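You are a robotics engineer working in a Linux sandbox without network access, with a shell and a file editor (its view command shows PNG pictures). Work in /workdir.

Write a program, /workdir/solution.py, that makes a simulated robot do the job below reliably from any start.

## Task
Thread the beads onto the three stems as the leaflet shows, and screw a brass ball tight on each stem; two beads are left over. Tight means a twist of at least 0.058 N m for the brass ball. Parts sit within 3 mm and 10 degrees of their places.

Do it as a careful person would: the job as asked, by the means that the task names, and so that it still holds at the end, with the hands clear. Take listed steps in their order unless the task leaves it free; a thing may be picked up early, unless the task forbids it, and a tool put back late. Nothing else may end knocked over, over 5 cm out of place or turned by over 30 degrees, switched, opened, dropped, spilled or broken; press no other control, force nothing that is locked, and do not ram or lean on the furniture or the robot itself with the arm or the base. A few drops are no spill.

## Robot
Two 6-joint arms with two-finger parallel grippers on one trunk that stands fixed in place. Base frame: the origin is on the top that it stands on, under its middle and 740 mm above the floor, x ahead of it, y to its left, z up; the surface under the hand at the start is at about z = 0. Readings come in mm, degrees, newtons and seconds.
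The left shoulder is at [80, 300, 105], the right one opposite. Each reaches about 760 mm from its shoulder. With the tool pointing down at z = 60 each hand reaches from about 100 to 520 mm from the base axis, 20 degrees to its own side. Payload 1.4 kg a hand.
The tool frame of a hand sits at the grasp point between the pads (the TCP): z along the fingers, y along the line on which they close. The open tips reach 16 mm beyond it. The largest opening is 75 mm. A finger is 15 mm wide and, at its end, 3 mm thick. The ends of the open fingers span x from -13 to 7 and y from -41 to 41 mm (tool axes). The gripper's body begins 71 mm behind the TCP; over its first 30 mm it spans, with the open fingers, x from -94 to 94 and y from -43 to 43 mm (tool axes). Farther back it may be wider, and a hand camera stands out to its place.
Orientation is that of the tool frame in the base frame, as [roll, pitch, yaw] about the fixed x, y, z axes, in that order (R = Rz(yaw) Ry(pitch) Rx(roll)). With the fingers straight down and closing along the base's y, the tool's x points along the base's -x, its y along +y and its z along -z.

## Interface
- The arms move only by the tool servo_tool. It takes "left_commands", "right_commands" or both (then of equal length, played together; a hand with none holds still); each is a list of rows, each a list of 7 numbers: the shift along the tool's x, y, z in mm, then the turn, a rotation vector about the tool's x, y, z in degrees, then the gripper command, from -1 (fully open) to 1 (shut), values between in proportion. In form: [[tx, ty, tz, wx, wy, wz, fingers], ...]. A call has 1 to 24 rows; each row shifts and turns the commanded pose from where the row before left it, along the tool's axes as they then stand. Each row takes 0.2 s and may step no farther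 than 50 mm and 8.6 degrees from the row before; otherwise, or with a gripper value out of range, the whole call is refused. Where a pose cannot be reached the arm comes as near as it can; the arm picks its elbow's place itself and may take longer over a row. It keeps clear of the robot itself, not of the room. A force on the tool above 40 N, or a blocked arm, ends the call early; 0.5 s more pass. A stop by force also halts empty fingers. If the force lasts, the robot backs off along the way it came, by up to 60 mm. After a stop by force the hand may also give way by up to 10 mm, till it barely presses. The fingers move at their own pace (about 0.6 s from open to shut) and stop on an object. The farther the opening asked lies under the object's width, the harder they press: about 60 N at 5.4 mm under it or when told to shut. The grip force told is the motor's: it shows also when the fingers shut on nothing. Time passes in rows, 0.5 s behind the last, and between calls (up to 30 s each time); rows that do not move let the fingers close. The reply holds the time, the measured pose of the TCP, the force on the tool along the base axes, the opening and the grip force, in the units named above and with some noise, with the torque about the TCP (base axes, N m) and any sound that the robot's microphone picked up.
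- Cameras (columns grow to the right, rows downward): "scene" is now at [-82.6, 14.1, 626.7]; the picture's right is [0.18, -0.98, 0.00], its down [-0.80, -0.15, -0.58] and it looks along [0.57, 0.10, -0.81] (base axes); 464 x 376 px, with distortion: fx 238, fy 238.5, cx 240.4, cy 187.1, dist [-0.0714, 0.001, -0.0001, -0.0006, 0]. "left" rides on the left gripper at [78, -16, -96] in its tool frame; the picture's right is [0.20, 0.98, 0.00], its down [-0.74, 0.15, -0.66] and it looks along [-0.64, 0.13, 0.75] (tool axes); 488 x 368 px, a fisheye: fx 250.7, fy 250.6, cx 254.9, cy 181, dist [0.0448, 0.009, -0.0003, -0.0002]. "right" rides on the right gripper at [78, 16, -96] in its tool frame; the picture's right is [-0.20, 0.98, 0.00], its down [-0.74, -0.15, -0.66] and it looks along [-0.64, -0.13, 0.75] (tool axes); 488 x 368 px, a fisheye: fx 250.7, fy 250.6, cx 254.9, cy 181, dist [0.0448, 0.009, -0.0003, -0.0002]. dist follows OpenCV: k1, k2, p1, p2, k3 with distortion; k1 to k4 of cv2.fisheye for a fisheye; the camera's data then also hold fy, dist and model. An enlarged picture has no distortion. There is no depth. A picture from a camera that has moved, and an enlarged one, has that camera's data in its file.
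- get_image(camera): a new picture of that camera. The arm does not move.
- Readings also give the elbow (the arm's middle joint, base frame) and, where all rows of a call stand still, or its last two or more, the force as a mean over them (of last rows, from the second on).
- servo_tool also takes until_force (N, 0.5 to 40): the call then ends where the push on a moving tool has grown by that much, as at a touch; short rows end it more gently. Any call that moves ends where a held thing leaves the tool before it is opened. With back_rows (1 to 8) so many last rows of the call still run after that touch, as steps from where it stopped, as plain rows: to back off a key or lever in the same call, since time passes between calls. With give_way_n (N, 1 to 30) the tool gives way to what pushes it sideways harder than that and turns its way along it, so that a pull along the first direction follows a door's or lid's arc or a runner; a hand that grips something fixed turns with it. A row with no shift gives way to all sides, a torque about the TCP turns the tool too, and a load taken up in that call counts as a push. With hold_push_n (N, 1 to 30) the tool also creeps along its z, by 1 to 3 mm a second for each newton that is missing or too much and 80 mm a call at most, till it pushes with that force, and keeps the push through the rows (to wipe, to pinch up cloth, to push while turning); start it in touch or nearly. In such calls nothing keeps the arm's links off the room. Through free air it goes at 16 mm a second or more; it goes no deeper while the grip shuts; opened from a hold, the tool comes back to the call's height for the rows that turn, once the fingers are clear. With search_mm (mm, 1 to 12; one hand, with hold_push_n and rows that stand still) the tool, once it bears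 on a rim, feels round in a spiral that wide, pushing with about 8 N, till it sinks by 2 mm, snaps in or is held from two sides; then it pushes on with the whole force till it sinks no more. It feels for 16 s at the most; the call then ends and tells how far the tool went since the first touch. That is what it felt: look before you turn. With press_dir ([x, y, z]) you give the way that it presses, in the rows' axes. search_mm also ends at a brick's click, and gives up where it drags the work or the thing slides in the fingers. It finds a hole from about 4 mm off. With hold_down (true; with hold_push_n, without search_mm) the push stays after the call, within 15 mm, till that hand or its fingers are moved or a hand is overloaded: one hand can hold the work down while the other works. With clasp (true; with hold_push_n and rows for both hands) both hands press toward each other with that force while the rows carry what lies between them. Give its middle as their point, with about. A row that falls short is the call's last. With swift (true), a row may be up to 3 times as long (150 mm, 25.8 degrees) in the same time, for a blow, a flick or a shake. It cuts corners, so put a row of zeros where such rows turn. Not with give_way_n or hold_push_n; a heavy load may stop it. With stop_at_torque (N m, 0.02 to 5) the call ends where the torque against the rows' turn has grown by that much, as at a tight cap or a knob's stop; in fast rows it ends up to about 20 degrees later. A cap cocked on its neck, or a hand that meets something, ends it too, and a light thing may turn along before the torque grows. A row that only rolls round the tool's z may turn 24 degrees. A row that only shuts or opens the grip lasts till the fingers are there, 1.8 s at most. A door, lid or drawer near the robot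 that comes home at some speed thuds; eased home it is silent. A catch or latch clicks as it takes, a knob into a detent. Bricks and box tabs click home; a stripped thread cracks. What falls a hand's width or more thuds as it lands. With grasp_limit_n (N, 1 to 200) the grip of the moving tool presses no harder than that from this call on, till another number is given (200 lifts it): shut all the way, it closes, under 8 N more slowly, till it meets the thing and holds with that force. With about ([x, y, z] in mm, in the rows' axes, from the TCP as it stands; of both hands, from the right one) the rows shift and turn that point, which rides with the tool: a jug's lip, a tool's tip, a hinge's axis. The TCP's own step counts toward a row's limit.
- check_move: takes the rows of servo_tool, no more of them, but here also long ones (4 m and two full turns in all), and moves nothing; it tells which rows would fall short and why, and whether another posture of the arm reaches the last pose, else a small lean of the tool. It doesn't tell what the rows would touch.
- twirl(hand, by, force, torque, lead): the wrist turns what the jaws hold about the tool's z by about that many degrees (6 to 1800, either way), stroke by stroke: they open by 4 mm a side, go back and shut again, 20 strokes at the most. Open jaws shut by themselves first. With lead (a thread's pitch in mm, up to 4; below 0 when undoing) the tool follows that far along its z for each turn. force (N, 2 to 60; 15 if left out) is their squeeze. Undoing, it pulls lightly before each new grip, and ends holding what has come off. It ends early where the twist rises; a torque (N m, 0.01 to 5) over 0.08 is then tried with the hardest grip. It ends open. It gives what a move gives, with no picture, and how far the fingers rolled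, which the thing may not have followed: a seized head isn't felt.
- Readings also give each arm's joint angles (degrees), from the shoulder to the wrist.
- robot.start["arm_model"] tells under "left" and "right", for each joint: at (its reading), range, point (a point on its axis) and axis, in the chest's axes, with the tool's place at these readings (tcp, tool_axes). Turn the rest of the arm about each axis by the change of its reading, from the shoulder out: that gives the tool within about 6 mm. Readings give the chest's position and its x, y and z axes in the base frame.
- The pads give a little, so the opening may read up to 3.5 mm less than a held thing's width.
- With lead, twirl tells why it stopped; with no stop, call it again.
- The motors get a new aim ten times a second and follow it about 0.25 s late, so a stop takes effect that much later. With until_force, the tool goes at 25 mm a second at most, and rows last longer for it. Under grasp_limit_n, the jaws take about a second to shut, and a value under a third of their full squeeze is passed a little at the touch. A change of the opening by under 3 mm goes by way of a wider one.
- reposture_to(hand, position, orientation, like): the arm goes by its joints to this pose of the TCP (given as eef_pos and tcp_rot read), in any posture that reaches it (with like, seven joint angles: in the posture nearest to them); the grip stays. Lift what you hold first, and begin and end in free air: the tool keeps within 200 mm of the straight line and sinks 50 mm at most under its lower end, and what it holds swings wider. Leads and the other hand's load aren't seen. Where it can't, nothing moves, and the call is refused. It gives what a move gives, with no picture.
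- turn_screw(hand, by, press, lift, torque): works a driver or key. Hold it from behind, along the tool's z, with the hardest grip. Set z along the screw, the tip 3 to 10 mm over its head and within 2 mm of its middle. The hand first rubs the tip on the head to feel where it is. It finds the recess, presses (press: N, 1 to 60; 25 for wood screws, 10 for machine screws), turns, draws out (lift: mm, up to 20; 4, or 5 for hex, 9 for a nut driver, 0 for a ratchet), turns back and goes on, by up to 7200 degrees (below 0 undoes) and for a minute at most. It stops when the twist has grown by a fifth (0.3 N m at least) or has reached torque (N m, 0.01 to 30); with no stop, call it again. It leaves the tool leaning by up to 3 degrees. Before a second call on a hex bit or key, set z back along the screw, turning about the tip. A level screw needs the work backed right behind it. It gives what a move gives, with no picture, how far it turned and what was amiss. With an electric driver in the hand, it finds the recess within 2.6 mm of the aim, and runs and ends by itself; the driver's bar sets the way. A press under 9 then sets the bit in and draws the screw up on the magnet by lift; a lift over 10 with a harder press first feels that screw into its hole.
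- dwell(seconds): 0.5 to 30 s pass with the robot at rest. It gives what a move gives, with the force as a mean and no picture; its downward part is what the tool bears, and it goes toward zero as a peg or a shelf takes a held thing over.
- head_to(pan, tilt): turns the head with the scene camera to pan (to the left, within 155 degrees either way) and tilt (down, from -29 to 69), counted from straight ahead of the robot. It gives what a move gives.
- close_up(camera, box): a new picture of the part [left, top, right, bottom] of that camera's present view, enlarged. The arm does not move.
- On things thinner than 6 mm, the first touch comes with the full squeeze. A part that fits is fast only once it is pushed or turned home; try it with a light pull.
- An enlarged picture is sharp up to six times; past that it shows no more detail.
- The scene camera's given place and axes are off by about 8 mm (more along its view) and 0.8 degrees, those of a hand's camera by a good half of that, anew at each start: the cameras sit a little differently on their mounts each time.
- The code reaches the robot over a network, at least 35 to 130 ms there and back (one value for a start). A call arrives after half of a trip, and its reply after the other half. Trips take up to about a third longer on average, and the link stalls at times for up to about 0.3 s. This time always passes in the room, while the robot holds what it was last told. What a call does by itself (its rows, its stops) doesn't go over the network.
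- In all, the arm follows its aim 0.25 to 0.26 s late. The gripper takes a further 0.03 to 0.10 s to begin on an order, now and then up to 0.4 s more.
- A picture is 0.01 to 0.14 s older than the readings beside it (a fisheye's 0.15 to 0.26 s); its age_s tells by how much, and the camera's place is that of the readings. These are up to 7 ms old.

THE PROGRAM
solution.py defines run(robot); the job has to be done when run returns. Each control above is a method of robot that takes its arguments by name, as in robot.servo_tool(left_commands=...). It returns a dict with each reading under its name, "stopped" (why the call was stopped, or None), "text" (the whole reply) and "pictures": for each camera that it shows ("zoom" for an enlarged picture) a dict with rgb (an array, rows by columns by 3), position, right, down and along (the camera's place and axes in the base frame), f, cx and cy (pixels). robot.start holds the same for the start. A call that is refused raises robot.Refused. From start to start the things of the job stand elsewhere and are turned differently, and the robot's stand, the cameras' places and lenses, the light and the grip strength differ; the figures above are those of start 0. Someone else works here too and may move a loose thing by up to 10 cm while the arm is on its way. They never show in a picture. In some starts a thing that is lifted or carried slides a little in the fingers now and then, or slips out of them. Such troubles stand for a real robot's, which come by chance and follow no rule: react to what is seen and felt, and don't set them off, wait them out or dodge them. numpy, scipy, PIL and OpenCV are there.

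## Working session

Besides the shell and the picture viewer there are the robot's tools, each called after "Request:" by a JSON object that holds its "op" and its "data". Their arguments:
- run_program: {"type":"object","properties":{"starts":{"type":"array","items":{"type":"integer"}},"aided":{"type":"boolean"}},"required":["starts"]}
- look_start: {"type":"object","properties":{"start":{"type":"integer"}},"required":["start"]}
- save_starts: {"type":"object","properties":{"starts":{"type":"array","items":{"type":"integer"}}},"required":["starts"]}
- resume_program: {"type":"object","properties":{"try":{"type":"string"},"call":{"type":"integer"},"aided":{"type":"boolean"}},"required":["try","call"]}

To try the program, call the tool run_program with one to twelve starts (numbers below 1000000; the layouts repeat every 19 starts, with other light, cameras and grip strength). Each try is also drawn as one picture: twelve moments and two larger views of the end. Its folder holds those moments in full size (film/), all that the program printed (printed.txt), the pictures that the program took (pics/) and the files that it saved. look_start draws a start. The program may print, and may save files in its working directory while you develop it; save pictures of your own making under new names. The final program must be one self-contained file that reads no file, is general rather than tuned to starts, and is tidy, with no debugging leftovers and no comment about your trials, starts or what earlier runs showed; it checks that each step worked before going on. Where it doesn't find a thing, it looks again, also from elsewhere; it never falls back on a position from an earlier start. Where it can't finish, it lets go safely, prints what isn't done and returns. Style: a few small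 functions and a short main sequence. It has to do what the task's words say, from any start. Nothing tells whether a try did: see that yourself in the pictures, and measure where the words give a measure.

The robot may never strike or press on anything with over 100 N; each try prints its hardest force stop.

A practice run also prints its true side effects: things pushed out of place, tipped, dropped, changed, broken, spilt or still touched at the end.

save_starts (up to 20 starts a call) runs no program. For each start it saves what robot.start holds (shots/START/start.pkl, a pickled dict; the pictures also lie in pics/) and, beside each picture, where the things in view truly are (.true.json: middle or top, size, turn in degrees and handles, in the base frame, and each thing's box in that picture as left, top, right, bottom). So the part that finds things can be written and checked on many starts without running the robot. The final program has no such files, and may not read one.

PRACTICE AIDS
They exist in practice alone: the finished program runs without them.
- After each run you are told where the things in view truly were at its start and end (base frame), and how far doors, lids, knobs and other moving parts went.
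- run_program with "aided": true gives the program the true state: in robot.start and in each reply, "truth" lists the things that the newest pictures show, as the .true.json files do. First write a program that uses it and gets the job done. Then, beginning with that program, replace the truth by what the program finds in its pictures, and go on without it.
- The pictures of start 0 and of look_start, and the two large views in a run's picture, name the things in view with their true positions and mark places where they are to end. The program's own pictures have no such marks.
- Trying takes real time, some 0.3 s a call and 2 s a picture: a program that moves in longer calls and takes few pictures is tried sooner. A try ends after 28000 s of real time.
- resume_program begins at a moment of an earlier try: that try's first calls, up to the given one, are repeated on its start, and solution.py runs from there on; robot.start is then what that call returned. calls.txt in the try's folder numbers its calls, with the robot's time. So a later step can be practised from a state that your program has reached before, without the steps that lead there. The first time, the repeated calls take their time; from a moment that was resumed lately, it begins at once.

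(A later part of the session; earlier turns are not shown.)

Request:
{"op": "run_program", "data": {"starts": [119,124,120,131,117,128,125,127,129,130,132,115], "aided": true}}

```text
start 119: the program ran to its end; ended at 1964 s after 7584 calls; force stops 0; side effects: none; picture: runs/029_start119/film.png
truly, at the start (base frame, mm): orange disc bead middle [180.0, 201.0, 18.0], turned 87.0 degrees; teal round bead middle [183.0, -147.0, 21.0], turned -6.0 degrees; yellow barrel bead middle [329.0, -287.0, 25.0], turned 38.0 degrees; white round bead middle [311.0, -235.0, 21.0], turned -90.0 degrees; red double-cone bead middle [235.0, 134.0, 22.0], turned 92.0 degrees; blue barrel bead middle [258.0, -180.0, 25.0], turned -90.0 degrees; white cube bead middle [236.0, 266.0, 8.0], turned 153.0 degrees; red round bead middle [119.0, 230.0, 9.0], turned 118.0 degrees; teal barrel bead middle [111.0, -234.0, 13.0], turned -61.0 degrees; yellow double-cone bead middle [313.0, 224.0, 22.0], turned 118.0 degrees; teal disc bead middle [261.0, -308.0, 18.0], turned -78.0 degrees; blue cube bead middle [266.0, 173.0, 20.0], turned 27.0 degrees; yellow round bead middle [271.0, -216.0, 21.0], turned 92.0 degrees; white disc bead middle [311.0, -180.0, 18.0], turned -90.0 degrees; orange round bead middle [293.0, 296.0, 9.0], turned 162.0 degrees; brass ball middle [418.0, 6.0, 25.0], turned 18.0 degrees
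truly, at the end (base frame, mm): orange disc bead middle [227.0, 166.0, 18.0], turned 92.0 degrees; teal round bead middle [183.0, -147.0, 21.0], turned -6.0 degrees; yellow barrel bead middle [329.0, -287.0, 25.0], turned 38.0 degrees; white round bead middle [311.0, -235.0, 21.0], turned -90.0 degrees; red double-cone bead middle [235.0, 134.0, 22.0], turned 92.0 degrees; blue barrel bead middle [258.0, -180.0, 25.0], turned -90.0 degrees; white cube bead middle [236.0, 266.0, 8.0], turned 153.0 degrees; red round bead middle [265.0, -44.0, 45.0], turned 150.0 degrees; teal barrel bead middle [111.0, -234.0, 13.0], turned -61.0 degrees; yellow double-cone bead middle [313.0, 224.0, 22.0], turned 118.0 degrees; teal disc bead middle [261.0, -308.0, 18.0], turned -78.0 degrees; blue cube bead middle [266.0, 173.0, 20.0], turned 27.0 degrees; yellow round bead middle [271.0, -216.0, 21.0], turned 92.0 degrees; white disc bead middle [311.0, -180.0, 18.0], turned -90.0 degrees; orange round bead middle [293.0, 296.0, 9.0], turned 162.0 degrees; brass ball middle [418.0, 6.0, 25.0], turned 18.0 degrees
hard [('red', 'round'), ('teal', 'barrel')] 3 3
0 the red round doesn't come into clear view
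1 there is no way to take the teal barrel
1 there is no way to take the teal barrel
1 there is no way to take the teal barrel
1 there is no way to take the teal barrel
1 there is no way to take the teal barrel
1 there is no way to take the teal barrel
FAILED ('teal', 'barrel')
real s 3932 21:06:16

start 124: the program ran to its end; ended at 175 s after 143 calls; force stops 0; side effects: none; picture: runs/029_start124/film.png
truly, at the start (base frame, mm): orange disc bead middle [179.0, 188.0, 18.0], turned -143.0 degrees; teal round bead middle [123.0, -130.0, 9.0], turned -179.0 degrees; yellow barrel bead middle [359.0, -258.0, 25.0], turned -58.0 degrees; white round bead middle [311.0, -235.0, 21.0], turned -90.0 degrees; red double-cone bead middle [258.0, 90.0, 22.0], turned -90.0 degrees; blue barrel bead middle [268.0, -201.0, 25.0], turned 174.0 degrees; white cube bead middle [241.0, 230.0, 20.0], turned 160.0 degrees; red round bead middle [140.0, 234.0, 9.0], turned -58.0 degrees; teal barrel bead middle [205.0, -235.0, 25.0], turned -90.0 degrees; yellow double-cone bead middle [364.0, 177.0, 22.0], turned -95.0 degrees; teal disc bead middle [258.0, -308.0, 18.0], turned -21.0 degrees; blue cube bead middle [258.0, 145.0, 20.0], turned -90.0 degrees; yellow round bead middle [258.0, -235.0, 21.0], turned -90.0 degrees; white disc bead middle [311.0, -180.0, 18.0], turned -90.0 degrees; orange round bead middle [318.0, 298.0, 9.0], turned 25.0 degrees; brass ball middle [384.0, 264.0, 13.0], turned 131.0 degrees
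truly, at the end (base frame, mm): orange disc bead middle [179.0, 188.0, 18.0], turned -143.0 degrees; teal round bead middle [123.0, -130.0, 9.0], turned -179.0 degrees; yellow barrel bead middle [359.0, -258.0, 25.0], turned -58.0 degrees; white round bead middle [311.0, -235.0, 21.0], turned -90.0 degrees; red double-cone bead middle [258.0, 90.0, 22.0], turned -90.0 degrees; blue barrel bead middle [268.0, -201.0, 25.0], turned 174.0 degrees; white cube bead middle [241.0, 230.0, 20.0], turned 160.0 degrees; red round bead middle [264.0, -45.0, 45.0], turned -178.0 degrees; teal barrel bead middle [205.0, -235.0, 25.0], turned -90.0 degrees; yellow double-cone bead middle [364.0, 177.0, 22.0], turned -95.0 degrees; teal disc bead middle [258.0, -308.0, 18.0], turned -21.0 degrees; blue cube bead middle [258.0, 145.0, 20.0], turned -90.0 degrees; yellow round bead middle [258.0, -235.0, 21.0], turned -90.0 degrees; white disc bead middle [311.0, -180.0, 18.0], turned -90.0 degrees; orange round bead middle [318.0, 298.0, 9.0], turned 25.0 degrees; brass ball middle [384.0, 264.0, 13.0], turned 131.0 degrees
hard [('red', 'round')] 3 3
real s 258 20:04:34

start 120: the program ran to its end; ended at 349 s after 157 calls; force stops 0; side effects: none; picture: runs/029_start120/film.png
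truly, at the start (base frame, mm): orange disc bead middle [109.0, 144.0, 6.0], turned -52.0 degrees; teal round bead middle [254.0, -98.0, 21.0], turned -52.0 degrees; yellow barrel bead middle [392.0, -195.0, 25.0], turned -36.0 degrees; white round bead middle [352.0, -154.0, 21.0], turned -57.0 degrees; red double-cone bead middle [330.0, 193.0, 22.0], turned 28.0 degrees; blue barrel bead middle [308.0, -80.0, 25.0], turned -90.0 degrees; white cube bead middle [317.0, 327.0, 20.0], turned 63.0 degrees; red round bead middle [241.0, 292.0, 21.0], turned -162.0 degrees; teal barrel bead middle [190.0, -165.0, 13.0], turned -167.0 degrees; yellow double-cone bead middle [361.0, 245.0, 22.0], turned -90.0 degrees; teal disc bead middle [293.0, -253.0, 6.0], turned 80.0 degrees; blue cube bead middle [308.0, 245.0, 20.0], turned -90.0 degrees; yellow round bead middle [308.0, -135.0, 21.0], turned -90.0 degrees; white disc bead middle [361.0, -80.0, 18.0], turned -90.0 degrees; orange round bead middle [393.0, 332.0, 21.0], turned 141.0 degrees; brass ball middle [212.0, 81.0, 13.0], turned 93.0 degrees
truly, at the end (base frame, mm): orange disc bead middle [109.0, 144.0, 6.0], turned -52.0 degrees; teal round bead middle [254.0, -98.0, 21.0], turned -52.0 degrees; yellow barrel bead middle [392.0, -195.0, 25.0], turned -36.0 degrees; white round bead middle [352.0, -154.0, 21.0], turned -57.0 degrees; red double-cone bead middle [330.0, 193.0, 22.0], turned 28.0 degrees; blue barrel bead middle [308.0, -80.0, 25.0], turned -90.0 degrees; white cube bead middle [317.0, 327.0, 20.0], turned 63.0 degrees; red round bead middle [241.0, 292.0, 21.0], turned -162.0 degrees; teal barrel bead middle [190.0, -165.0, 13.0], turned -167.0 degrees; yellow double-cone bead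 middle [361.0, 245.0, 22.0], turned -90.0 degrees; teal disc bead middle [293.0, -253.0, 6.0], turned 80.0 degrees; blue cube bead middle [308.0, 245.0, 20.0], turned -90.0 degrees; yellow round bead middle [308.0, -135.0, 21.0], turned -90.0 degrees; white disc bead middle [361.0, -80.0, 18.0], turned -90.0 degrees; orange round bead middle [393.0, 332.0, 21.0], turned 141.0 degrees; brass ball middle [212.0, 81.0, 13.0], turned 93.0 degrees
hard [] 2 2
real s 647 20:10:36

start 131: the program ran to its end; ended at 1919 s after 882 calls; force stops 0; side effects: none; picture: runs/029_start131/film.png
truly, at the start (base frame, mm): orange disc bead middle [205.0, 145.0, 18.0], turned -90.0 degrees; teal round bead middle [183.0, -126.0, 21.0], turned -148.0 degrees; yellow barrel bead middle [367.0, -325.0, 25.0], turned 59.0 degrees; white round bead middle [321.0, -255.0, 21.0], turned -72.0 degrees; red double-cone bead middle [265.0, 98.0, 22.0], turned -36.0 degrees; blue barrel bead middle [252.0, -163.0, 25.0], turned 125.0 degrees; white cube bead middle [258.0, 200.0, 20.0], turned -90.0 degrees; red round bead middle [203.0, 274.0, 9.0], turned -138.0 degrees; teal barrel bead middle [185.0, -237.0, 25.0], turned -109.0 degrees; yellow double-cone bead middle [353.0, 181.0, 22.0], turned 60.0 degrees; teal disc bead middle [229.0, -327.0, 18.0], turned -88.0 degrees; blue cube bead middle [258.0, 145.0, 20.0], turned -90.0 degrees; yellow round bead middle [268.0, -217.0, 21.0], turned -47.0 degrees; white disc bead middle [311.0, -180.0, 18.0], turned -90.0 degrees; orange round bead middle [394.0, 231.0, 21.0], turned -45.0 degrees; brass ball middle [417.0, 138.0, 25.0], turned 86.0 degrees
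truly, at the end (base frame, mm): orange disc bead middle [205.0, 145.0, 18.0], turned -90.0 degrees; teal round bead middle [183.0, -126.0, 21.0], turned -148.0 degrees; yellow barrel bead middle [367.0, -325.0, 25.0], turned 59.0 degrees; white round bead middle [321.0, -255.0, 21.0], turned -72.0 degrees; red double-cone bead middle [265.0, 98.0, 22.0], turned -36.0 degrees; blue barrel bead middle [252.0, -163.0, 25.0], turned 125.0 degrees; white cube bead middle [258.0, 200.0, 20.0], turned -90.0 degrees; red round bead middle [203.0, 274.0, 9.0], turned -138.0 degrees; teal barrel bead middle [264.0, -45.0, 49.0], turned -82.0 degrees; yellow double-cone bead middle [353.0, 181.0, 22.0], turned 60.0 degrees; teal disc bead middle [229.0, -327.0, 18.0], turned -88.0 degrees; blue cube bead middle [258.0, 145.0, 20.0], turned -90.0 degrees; yellow round bead middle [268.0, -217.0, 21.0], turned -47.0 degrees; white disc bead middle [311.0, -180.0, 18.0], turned -90.0 degrees; orange round bead middle [394.0, 231.0, 21.0], turned -45.0 degrees; brass ball middle [417.0, 138.0, 25.0], turned 86.0 degrees
hard [('teal', 'barrel')] 3 2
1 the brass ball doesn't come into clear view
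1 the brass ball doesn't come into clear view
1 the brass ball doesn't come into clear view
1 the arm fell short of its aim
1 a pose is out of reach
1 a pose is out of reach
FAILED ('brass', 'ball')
real s 2523 20:42:45

start 117: the program ran to its end; ended at 251 s after 225 calls; force stops 0; side effects: none; picture: runs/029_start117/film.png
truly, at the start (base frame, mm): orange disc bead middle [212.0, 166.0, 11.0], turned 13.0 degrees; teal round bead middle [234.0, 18.0, 21.0], turned -49.0 degrees; yellow barrel bead middle [412.0, -173.0, 25.0], turned 54.0 degrees; white round bead middle [356.0, -119.0, 21.0], turned 6.0 degrees; red double-cone bead middle [315.0, 199.0, 22.0], turned -139.0 degrees; blue barrel bead middle [308.0, -80.0, 25.0], turned -90.0 degrees; white cube bead middle [272.0, 331.0, 20.0], turned 116.0 degrees; red round bead middle [176.0, 309.0, 9.0], turned 123.0 degrees; teal barrel bead middle [209.0, -127.0, 13.0], turned 110.0 degrees; yellow double-cone bead middle [402.0, 278.0, 22.0], turned 0.0 degrees; teal disc bead middle [308.0, -190.0, 18.0], turned -90.0 degrees; blue cube bead middle [308.0, 245.0, 20.0], turned -90.0 degrees; yellow round bead middle [273.0, -119.0, 21.0], turned 115.0 degrees; white disc bead middle [392.0, -14.0, 18.0], turned -41.0 degrees; orange round bead middle [396.0, 357.0, 9.0], turned 53.0 degrees; brass ball middle [446.0, 156.0, 25.0], turned -120.0 degrees
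truly, at the end (base frame, mm): orange disc bead middle [212.0, 166.0, 11.0], turned 13.0 degrees; teal round bead middle [234.0, 18.0, 21.0], turned -49.0 degrees; yellow barrel bead middle [412.0, -173.0, 25.0], turned 54.0 degrees; white round bead middle [356.0, -119.0, 21.0], turned 6.0 degrees; red double-cone bead middle [315.0, 199.0, 22.0], turned -139.0 degrees; blue barrel bead middle [308.0, -80.0, 25.0], turned -90.0 degrees; white cube bead middle [272.0, 331.0, 20.0], turned 116.0 degrees; red round bead middle [314.0, 55.0, 45.0], turned 75.0 degrees; teal barrel bead middle [209.0, -127.0, 13.0], turned 110.0 degrees; yellow double-cone bead middle [402.0, 278.0, 22.0], turned 0.0 degrees; teal disc bead middle [308.0, -190.0, 18.0], turned -90.0 degrees; blue cube bead middle [308.0, 245.0, 20.0], turned -90.0 degrees; yellow round bead middle [273.0, -119.0, 21.0], turned 115.0 degrees; white disc bead middle [315.0, -1.0, 42.0], turned 67.0 degrees; orange round bead middle [396.0, 357.0, 9.0], turned 53.0 degrees; brass ball middle [446.0, 156.0, 25.0], turned -120.0 degrees
hard [('red', 'round'), ('white', 'disc')] 3 3
real s 430 20:07:22

start 128: the program ran to its end; ended at 322 s after 173 calls; force stops 0; side effects: none; picture: runs/029_start128/film.png
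truly, at the start (base frame, mm): orange disc bead middle [255.0, 45.0, 18.0], turned -90.0 degrees; teal round bead middle [189.0, -291.0, 10.0], turned 136.0 degrees; yellow barrel bead middle [410.0, -443.0, 13.0], turned -121.0 degrees; white round bead middle [416.0, -344.0, 21.0], turned -3.0 degrees; red double-cone bead middle [308.0, -10.0, 22.0], turned -90.0 degrees; blue barrel bead middle [308.0, -280.0, 25.0], turned -90.0 degrees; white cube bead middle [308.0, 100.0, 20.0], turned -90.0 degrees; red round bead middle [255.0, 100.0, 21.0], turned -90.0 degrees; teal barrel bead middle [194.0, -342.0, 8.0], turned 87.0 degrees; yellow double-cone bead middle [468.0, 48.0, 22.0], turned 130.0 degrees; teal disc bead middle [272.0, -430.0, 18.0], turned -106.0 degrees; blue cube bead middle [308.0, 45.0, 20.0], turned -90.0 degrees; yellow round bead middle [308.0, -335.0, 21.0], turned -90.0 degrees; white disc bead middle [416.0, -256.0, 18.0], turned -166.0 degrees; orange round bead middle [346.0, 218.0, 9.0], turned 25.0 degrees; brass ball middle [393.0, 95.0, 25.0], turned 18.0 degrees
truly, at the end (base frame, mm): orange disc bead middle [255.0, 45.0, 18.0], turned -90.0 degrees; teal round bead middle [189.0, -291.0, 10.0], turned 136.0 degrees; yellow barrel bead middle [410.0, -443.0, 13.0], turned -121.0 degrees; white round bead middle [416.0, -344.0, 21.0], turned -3.0 degrees; red double-cone bead middle [308.0, -10.0, 22.0], turned -90.0 degrees; blue barrel bead middle [308.0, -280.0, 25.0], turned -90.0 degrees; white cube bead middle [308.0, 100.0, 20.0], turned -90.0 degrees; red round bead middle [255.0, 100.0, 21.0], turned -90.0 degrees; teal barrel bead middle [315.0, -145.0, 49.0], turned 31.0 degrees; yellow double-cone bead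 middle [468.0, 48.0, 22.0], turned 130.0 degrees; teal disc bead middle [272.0, -430.0, 18.0], turned -106.0 degrees; blue cube bead middle [308.0, 45.0, 20.0], turned -90.0 degrees; yellow round bead middle [308.0, -335.0, 21.0], turned -90.0 degrees; white disc bead middle [416.0, -256.0, 18.0], turned -166.0 degrees; orange round bead middle [346.0, 218.0, 9.0], turned 25.0 degrees; brass ball middle [393.0, 95.0, 25.0], turned 18.0 degrees
hard [('teal', 'barrel')] 3 3
real s 511 20:09:12

start 125: the program ran to its end; ended at 449 s after 317 calls; force stops 0; side effects: none; picture: runs/029_start125/film.png
truly, at the start (base frame, mm): orange disc bead middle [212.0, 96.0, 11.0], turned -68.0 degrees; teal round bead middle [230.0, -221.0, 21.0], turned -180.0 degrees; yellow barrel bead middle [405.0, -400.0, 8.0], turned -176.0 degrees; white round bead middle [439.0, -316.0, 21.0], turned -38.0 degrees; red double-cone bead middle [308.0, 40.0, 22.0], turned -90.0 degrees; blue barrel bead middle [308.0, -230.0, 25.0], turned -90.0 degrees; white cube bead middle [308.0, 150.0, 20.0], turned -90.0 degrees; red round bead middle [275.0, 192.0, 21.0], turned -49.0 degrees; teal barrel bead middle [255.0, -285.0, 25.0], turned -90.0 degrees; yellow double-cone bead middle [432.0, 87.0, 22.0], turned -92.0 degrees; teal disc bead middle [282.0, -398.0, 6.0], turned -75.0 degrees; blue cube bead middle [334.0, 103.0, 20.0], turned -94.0 degrees; yellow round bead middle [340.0, -291.0, 21.0], turned 156.0 degrees; white disc bead middle [420.0, -257.0, 18.0], turned 2.0 degrees; orange round bead middle [404.0, 141.0, 21.0], turned 60.0 degrees; brass ball middle [208.0, -97.0, 13.0], turned -152.0 degrees
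truly, at the end (base frame, mm): orange disc bead middle [212.0, 96.0, 11.0], turned -68.0 degrees; teal round bead middle [230.0, -221.0, 21.0], turned -180.0 degrees; yellow barrel bead middle [315.0, -39.0, 49.0], turned -151.0 degrees; white round bead middle [439.0, -316.0, 21.0], turned -38.0 degrees; red double-cone bead middle [308.0, 40.0, 22.0], turned -90.0 degrees; blue barrel bead middle [308.0, -230.0, 25.0], turned -90.0 degrees; white cube bead middle [308.0, 150.0, 20.0], turned -90.0 degrees; red round bead middle [275.0, 192.0, 21.0], turned -49.0 degrees; teal barrel bead middle [255.0, -285.0, 25.0], turned -90.0 degrees; yellow double-cone bead middle [432.0, 87.0, 22.0], turned -92.0 degrees; teal disc bead middle [282.0, -398.0, 6.0], turned -75.0 degrees; blue cube bead middle [334.0, 103.0, 20.0], turned -94.0 degrees; yellow round bead middle [340.0, -291.0, 21.0], turned 156.0 degrees; white disc bead middle [420.0, -257.0, 18.0], turned 3.0 degrees; orange round bead middle [404.0, 141.0, 21.0], turned 60.0 degrees; brass ball middle [208.0, -97.0, 13.0], turned -152.0 degrees
hard [('yellow', 'barrel')] 3 2
real s 785 20:13:23

start 127: the program ran to its end; ended at 220 s after 229 calls; force stops 0; side effects: none; picture: runs/029_start127/film.png
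truly, at the start (base frame, mm): orange disc bead middle [200.0, 213.0, 6.0], turned 22.0 degrees; teal round bead middle [255.0, -80.0, 21.0], turned -90.0 degrees; yellow barrel bead middle [428.0, -261.0, 13.0], turned -18.0 degrees; white round bead middle [449.0, -162.0, 21.0], turned 50.0 degrees; red double-cone bead middle [308.0, 190.0, 22.0], turned -90.0 degrees; blue barrel bead middle [308.0, -80.0, 25.0], turned -90.0 degrees; white cube bead middle [308.0, 300.0, 20.0], turned -90.0 degrees; red round bead middle [158.0, 267.0, 9.0], turned 168.0 degrees; teal barrel bead middle [225.0, -149.0, 25.0], turned 159.0 degrees; yellow double-cone bead middle [361.0, 245.0, 22.0], turned -90.0 degrees; teal disc bead middle [384.0, -318.0, 6.0], turned -20.0 degrees; blue cube bead middle [308.0, 245.0, 20.0], turned -90.0 degrees; yellow round bead middle [308.0, -135.0, 21.0], turned -90.0 degrees; white disc bead middle [376.0, -71.0, 18.0], turned -62.0 degrees; orange round bead middle [361.0, 300.0, 21.0], turned -90.0 degrees; brass ball middle [257.0, 356.0, 13.0], turned -33.0 degrees
truly, at the end (base frame, mm): orange disc bead middle [200.0, 213.0, 6.0], turned 22.0 degrees; teal round bead middle [255.0, -80.0, 21.0], turned -90.0 degrees; red double-cone bead middle [308.0, 190.0, 22.0], turned -90.0 degrees; white cube bead middle [308.0, 300.0, 20.0], turned -90.0 degrees; red round bead middle [315.0, 55.0, 45.0], turned -176.0 degrees; teal barrel bead middle [225.0, -149.0, 25.0], turned 159.0 degrees; yellow double-cone bead middle [361.0, 245.0, 22.0], turned -90.0 degrees; teal disc bead middle [384.0, -318.0, 6.0], turned -20.0 degrees; blue cube bead middle [308.0, 245.0, 20.0], turned -90.0 degrees; yellow round bead middle [308.0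, -135.0, 21.0], turned -90.0 degrees; white disc bead middle [376.0, -71.0, 18.0], turned -62.0 degrees; orange round bead middle [361.0, 300.0, 21.0], turned -90.0 degrees; brass ball middle [257.0, 356.0, 13.0], turned -33.0 degrees; brass ball middle [174.0, 104.0, 13.0], turned -92.0 degrees; brass ball middle [374.0, -129.0, 25.0], turned -119.0 degrees; red barrel bead middle [255.0, -190.0, 25.0], turned -90.0 degrees
hard [('red', 'round')] 3 3
0 the fingers didn't close on the round
real s 424 20:07:19

start 129: the program ran to its end; ended at 668 s after 774 calls; force stops 0; side effects: none; picture: runs/029_start129/film.png
truly, at the start (base frame, mm): orange disc bead middle [133.0, 218.0, 6.0], turned 96.0 degrees; teal round bead middle [175.0, -112.0, 21.0], turned 20.0 degrees; yellow barrel bead middle [368.0, -250.0, 25.0], turned 55.0 degrees; white round bead middle [334.0, -186.0, 21.0], turned 165.0 degrees; red double-cone bead middle [247.0, 149.0, 22.0], turned 138.0 degrees; blue barrel bead middle [301.0, -136.0, 25.0], turned 141.0 degrees; white cube bead middle [277.0, 307.0, 8.0], turned -112.0 degrees; red round bead middle [177.0, 276.0, 21.0], turned -8.0 degrees; teal barrel bead middle [132.0, -167.0, 13.0], turned -20.0 degrees; yellow double-cone bead middle [392.0, 231.0, 22.0], turned -37.0 degrees; teal disc bead middle [258.0, -240.0, 18.0], turned -90.0 degrees; blue cube bead middle [258.0, 195.0, 20.0], turned -90.0 degrees; yellow round bead middle [258.0, -185.0, 21.0], turned -90.0 degrees; white disc bead middle [381.0, -71.0, 18.0], turned 86.0 degrees; orange round bead middle [353.0, 321.0, 9.0], turned 142.0 degrees; brass ball middle [144.0, -38.0, 13.0], turned 77.0 degrees
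truly, at the end (base frame, mm): orange disc bead middle [265.0, 61.0, 42.0], turned 95.0 degrees; teal round bead middle [175.0, -112.0, 21.0], turned 20.0 degrees; yellow barrel bead middle [368.0, -250.0, 25.0], turned 55.0 degrees; white round bead middle [334.0, -186.0, 21.0], turned 165.0 degrees; red double-cone bead middle [247.0, 149.0, 22.0], turned 138.0 degrees; blue barrel bead middle [301.0, -136.0, 25.0], turned 141.0 degrees; white cube bead middle [277.0, 307.0, 8.0], turned -112.0 degrees; red round bead middle [265.0, 6.0, 45.0], turned -118.0 degrees; teal barrel bead middle [265.0, 4.0, 66.0], turned 5.0 degrees; yellow double-cone bead middle [392.0, 231.0, 22.0], turned -37.0 degrees; teal disc bead middle [258.0, -240.0, 18.0], turned -90.0 degrees; blue cube bead middle [258.0, 195.0, 20.0], turned -90.0 degrees; yellow round bead middle [258.0, -185.0, 21.0], turned -90.0 degrees; white disc bead middle [381.0, -71.0, 18.0], turned 86.0 degrees; orange round bead middle [353.0, 321.0, 9.0], turned 142.0 degrees; brass ball middle [144.0, -38.0, 13.0], turned 77.0 degrees
hard [('orange', 'disc'), ('red', 'round'), ('teal', 'barrel')] 3 3
1 the hand doesn't get down to the red round
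1 the arm fell short of its aim
real s 985 20:16:15

start 130: the program ran to its end; ended at 229 s after 162 calls; force stops 0; side effects: none; picture: runs/029_start130/film.png
truly, at the start (base frame, mm): orange disc bead middle [180.0, 210.0, 18.0], turned -165.0 degrees; teal round bead middle [191.0, -151.0, 21.0], turned -31.0 degrees; yellow barrel bead middle [371.0, -290.0, 25.0], turned 89.0 degrees; white round bead middle [419.0, -226.0, 21.0], turned -149.0 degrees; red double-cone bead middle [248.0, 97.0, 22.0], turned -75.0 degrees; blue barrel bead middle [258.0, -180.0, 25.0], turned -90.0 degrees; white cube bead middle [227.0, 267.0, 8.0], turned 147.0 degrees; red round bead middle [176.0, 266.0, 9.0], turned 147.0 degrees; teal barrel bead middle [205.0, -235.0, 25.0], turned -90.0 degrees; yellow double-cone bead middle [400.0, 194.0, 22.0], turned 41.0 degrees; teal disc bead middle [268.0, -301.0, 18.0], turned -169.0 degrees; blue cube bead middle [258.0, 145.0, 20.0], turned -90.0 degrees; yellow round bead middle [258.0, -235.0, 21.0], turned -90.0 degrees; white disc bead middle [412.0, -160.0, 18.0], turned -81.0 degrees; orange round bead middle [339.0, 268.0, 9.0], turned 50.0 degrees; brass ball middle [354.0, -149.0, 25.0], turned 21.0 degrees
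truly, at the end (base frame, mm): orange disc bead middle [180.0, 210.0, 18.0], turned -165.0 degrees; teal round bead middle [191.0, -151.0, 21.0], turned -31.0 degrees; yellow barrel bead middle [371.0, -290.0, 25.0], turned 88.0 degrees; white round bead middle [419.0, -226.0, 21.0], turned -149.0 degrees; red double-cone bead middle [248.0, 97.0, 22.0], turned -75.0 degrees; blue barrel bead middle [258.0, -180.0, 25.0], turned -90.0 degrees; white cube bead middle [227.0, 267.0, 8.0], turned 147.0 degrees; red round bead middle [265.0, -45.0, 45.0], turned 97.0 degrees; teal barrel bead middle [205.0, -235.0, 25.0], turned -90.0 degrees; yellow double-cone bead middle [400.0, 194.0, 22.0], turned 41.0 degrees; teal disc bead middle [268.0, -301.0, 18.0], turned -170.0 degrees; blue cube bead middle [258.0, 145.0, 20.0], turned -90.0 degrees; yellow round bead middle [258.0, -235.0, 21.0], turned -90.0 degrees; white disc bead middle [412.0, -160.0, 18.0], turned -81.0 degrees; orange round bead middle [339.0, 268.0, 9.0], turned 50.0 degrees; brass ball middle [354.0, -149.0, 25.0], turned 21.0 degrees
hard [('red', 'round')] 3 2
real s 412 20:06:37

start 132: the program ran to its end; ended at 2527 s after 4385 calls; force stops 0; side effects: none; picture: runs/029_start132/film.png
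truly, at the start (base frame, mm): orange disc bead middle [179.0, 219.0, 18.0], turned -167.0 degrees; teal round bead middle [205.0, -130.0, 21.0], turned -90.0 degrees; yellow barrel bead middle [399.0, -268.0, 25.0], turned -117.0 degrees; white round bead middle [429.0, -199.0, 21.0], turned -111.0 degrees; red double-cone bead middle [258.0, 140.0, 22.0], turned -90.0 degrees; blue barrel bead middle [258.0, -130.0, 25.0], turned -90.0 degrees; white cube bead middle [285.0, 279.0, 20.0], turned 38.0 degrees; red round bead middle [140.0, 276.0, 9.0], turned 125.0 degrees; teal barrel bead middle [205.0, -185.0, 25.0], turned -90.0 degrees; yellow double-cone bead middle [311.0, 195.0, 22.0], turned -90.0 degrees; teal disc bead middle [258.0, -240.0, 18.0], turned -90.0 degrees; blue cube bead middle [234.0, 246.0, 20.0], turned 5.0 degrees; yellow round bead middle [258.0, -185.0, 21.0], turned -90.0 degrees; white disc bead middle [350.0, -109.0, 18.0], turned -93.0 degrees; orange round bead middle [345.0, 262.0, 21.0], turned -90.0 degrees; brass ball middle [422.0, -78.0, 25.0], turned -136.0 degrees
truly, at the end (base frame, mm): orange disc bead middle [265.0, 61.0, 42.0], turned 164.0 degrees; teal round bead middle [205.0, -130.0, 21.0], turned -90.0 degrees; yellow barrel bead middle [399.0, -268.0, 25.0], turned -117.0 degrees; white round bead middle [429.0, -199.0, 21.0], turned -111.0 degrees; red double-cone bead middle [258.0, 140.0, 22.0], turned -90.0 degrees; blue barrel bead middle [258.0, -130.0, 25.0], turned -90.0 degrees; white cube bead middle [285.0, 279.0, 20.0], turned 38.0 degrees; red round bead middle [140.0, 276.0, 9.0], turned 125.0 degrees; teal barrel bead middle [205.0, -185.0, 25.0], turned -90.0 degrees; yellow double-cone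 bead middle [311.0, 195.0, 22.0], turned -90.0 degrees; teal disc bead middle [258.0, -240.0, 18.0], turned -90.0 degrees; blue cube bead middle [234.0, 246.0, 20.0], turned 5.0 degrees; yellow round bead middle [258.0, -185.0, 21.0], turned -90.0 degrees; white disc bead middle [350.0, -109.0, 18.0], turned -92.0 degrees; orange round bead middle [345.0, 262.0, 21.0], turned -90.0 degrees; brass ball middle [422.0, -78.0, 25.0], turned -136.0 degrees
hard [('orange', 'disc'), ('red', 'round')] 3 3
1 the red round doesn't come into clear view
1 the red round doesn't come into clear view
1 the red round doesn't come into clear view
1 the red round doesn't come into clear view
1 the red round doesn't come into clear view
1 the red round doesn't come into clear view
FAILED ('red', 'round')
real s 3594 20:59:43

start 115: the program ran to its end; ended at 166 s after 92 calls; force stops 0; side effects: none; picture: runs/029_start115/film.png
truly, at the start (base frame, mm): orange disc bead middle [255.0, 245.0, 18.0], turned -90.0 degrees; teal round bead middle [206.0, 8.0, 9.0], turned 123.0 degrees; yellow barrel bead middle [368.0, -184.0, 25.0], turned -73.0 degrees; white round bead middle [361.0, -135.0, 21.0], turned -90.0 degrees; red double-cone bead middle [308.0, 190.0, 22.0], turned -90.0 degrees; blue barrel bead middle [308.0, -80.0, 25.0], turned -90.0 degrees; white cube bead middle [314.0, 367.0, 8.0], turned -169.0 degrees; red round bead middle [243.0, 384.0, 9.0], turned 101.0 degrees; teal barrel bead middle [233.0, -130.0, 25.0], turned -11.0 degrees; yellow double-cone bead middle [389.0, 217.0, 22.0], turned 89.0 degrees; teal disc bead middle [308.0, -190.0, 18.0], turned -90.0 degrees; blue cube bead middle [286.0, 283.0, 20.0], turned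 -142.0 degrees; yellow round bead middle [308.0, -135.0, 21.0], turned -90.0 degrees; white disc bead middle [361.0, -80.0, 18.0], turned -90.0 degrees; orange round bead middle [388.0, 378.0, 9.0], turned 18.0 degrees; brass ball middle [254.0, 8.0, 25.0], turned -6.0 degrees
truly, at the end (base frame, mm): orange disc bead middle [255.0, 245.0, 18.0], turned -90.0 degrees; teal round bead middle [206.0, 8.0, 9.0], turned 123.0 degrees; yellow barrel bead middle [368.0, -184.0, 25.0], turned -73.0 degrees; white round bead middle [361.0, -135.0, 21.0], turned -90.0 degrees; red double-cone bead middle [308.0, 190.0, 22.0], turned -90.0 degrees; blue barrel bead middle [308.0, -80.0, 25.0], turned -90.0 degrees; white cube bead middle [314.0, 367.0, 8.0], turned -169.0 degrees; red round bead middle [243.0, 384.0, 9.0], turned 101.0 degrees; teal barrel bead middle [233.0, -130.0, 25.0], turned -11.0 degrees; yellow double-cone bead middle [389.0, 217.0, 22.0], turned 89.0 degrees; teal disc bead middle [308.0, -190.0, 18.0], turned -90.0 degrees; blue cube bead middle [286.0, 283.0, 20.0], turned -142.0 degrees; yellow round bead middle [308.0, -135.0, 21.0], turned -90.0 degrees; white disc bead middle [361.0, -80.0, 18.0], turned -90.0 degrees; orange round bead middle [388.0, 378.0, 9.0], turned 18.0 degrees; brass ball middle [254.0, 8.0, 25.0], turned -6.0 degrees
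hard [] 3 2
real s 334 20:06:15
```

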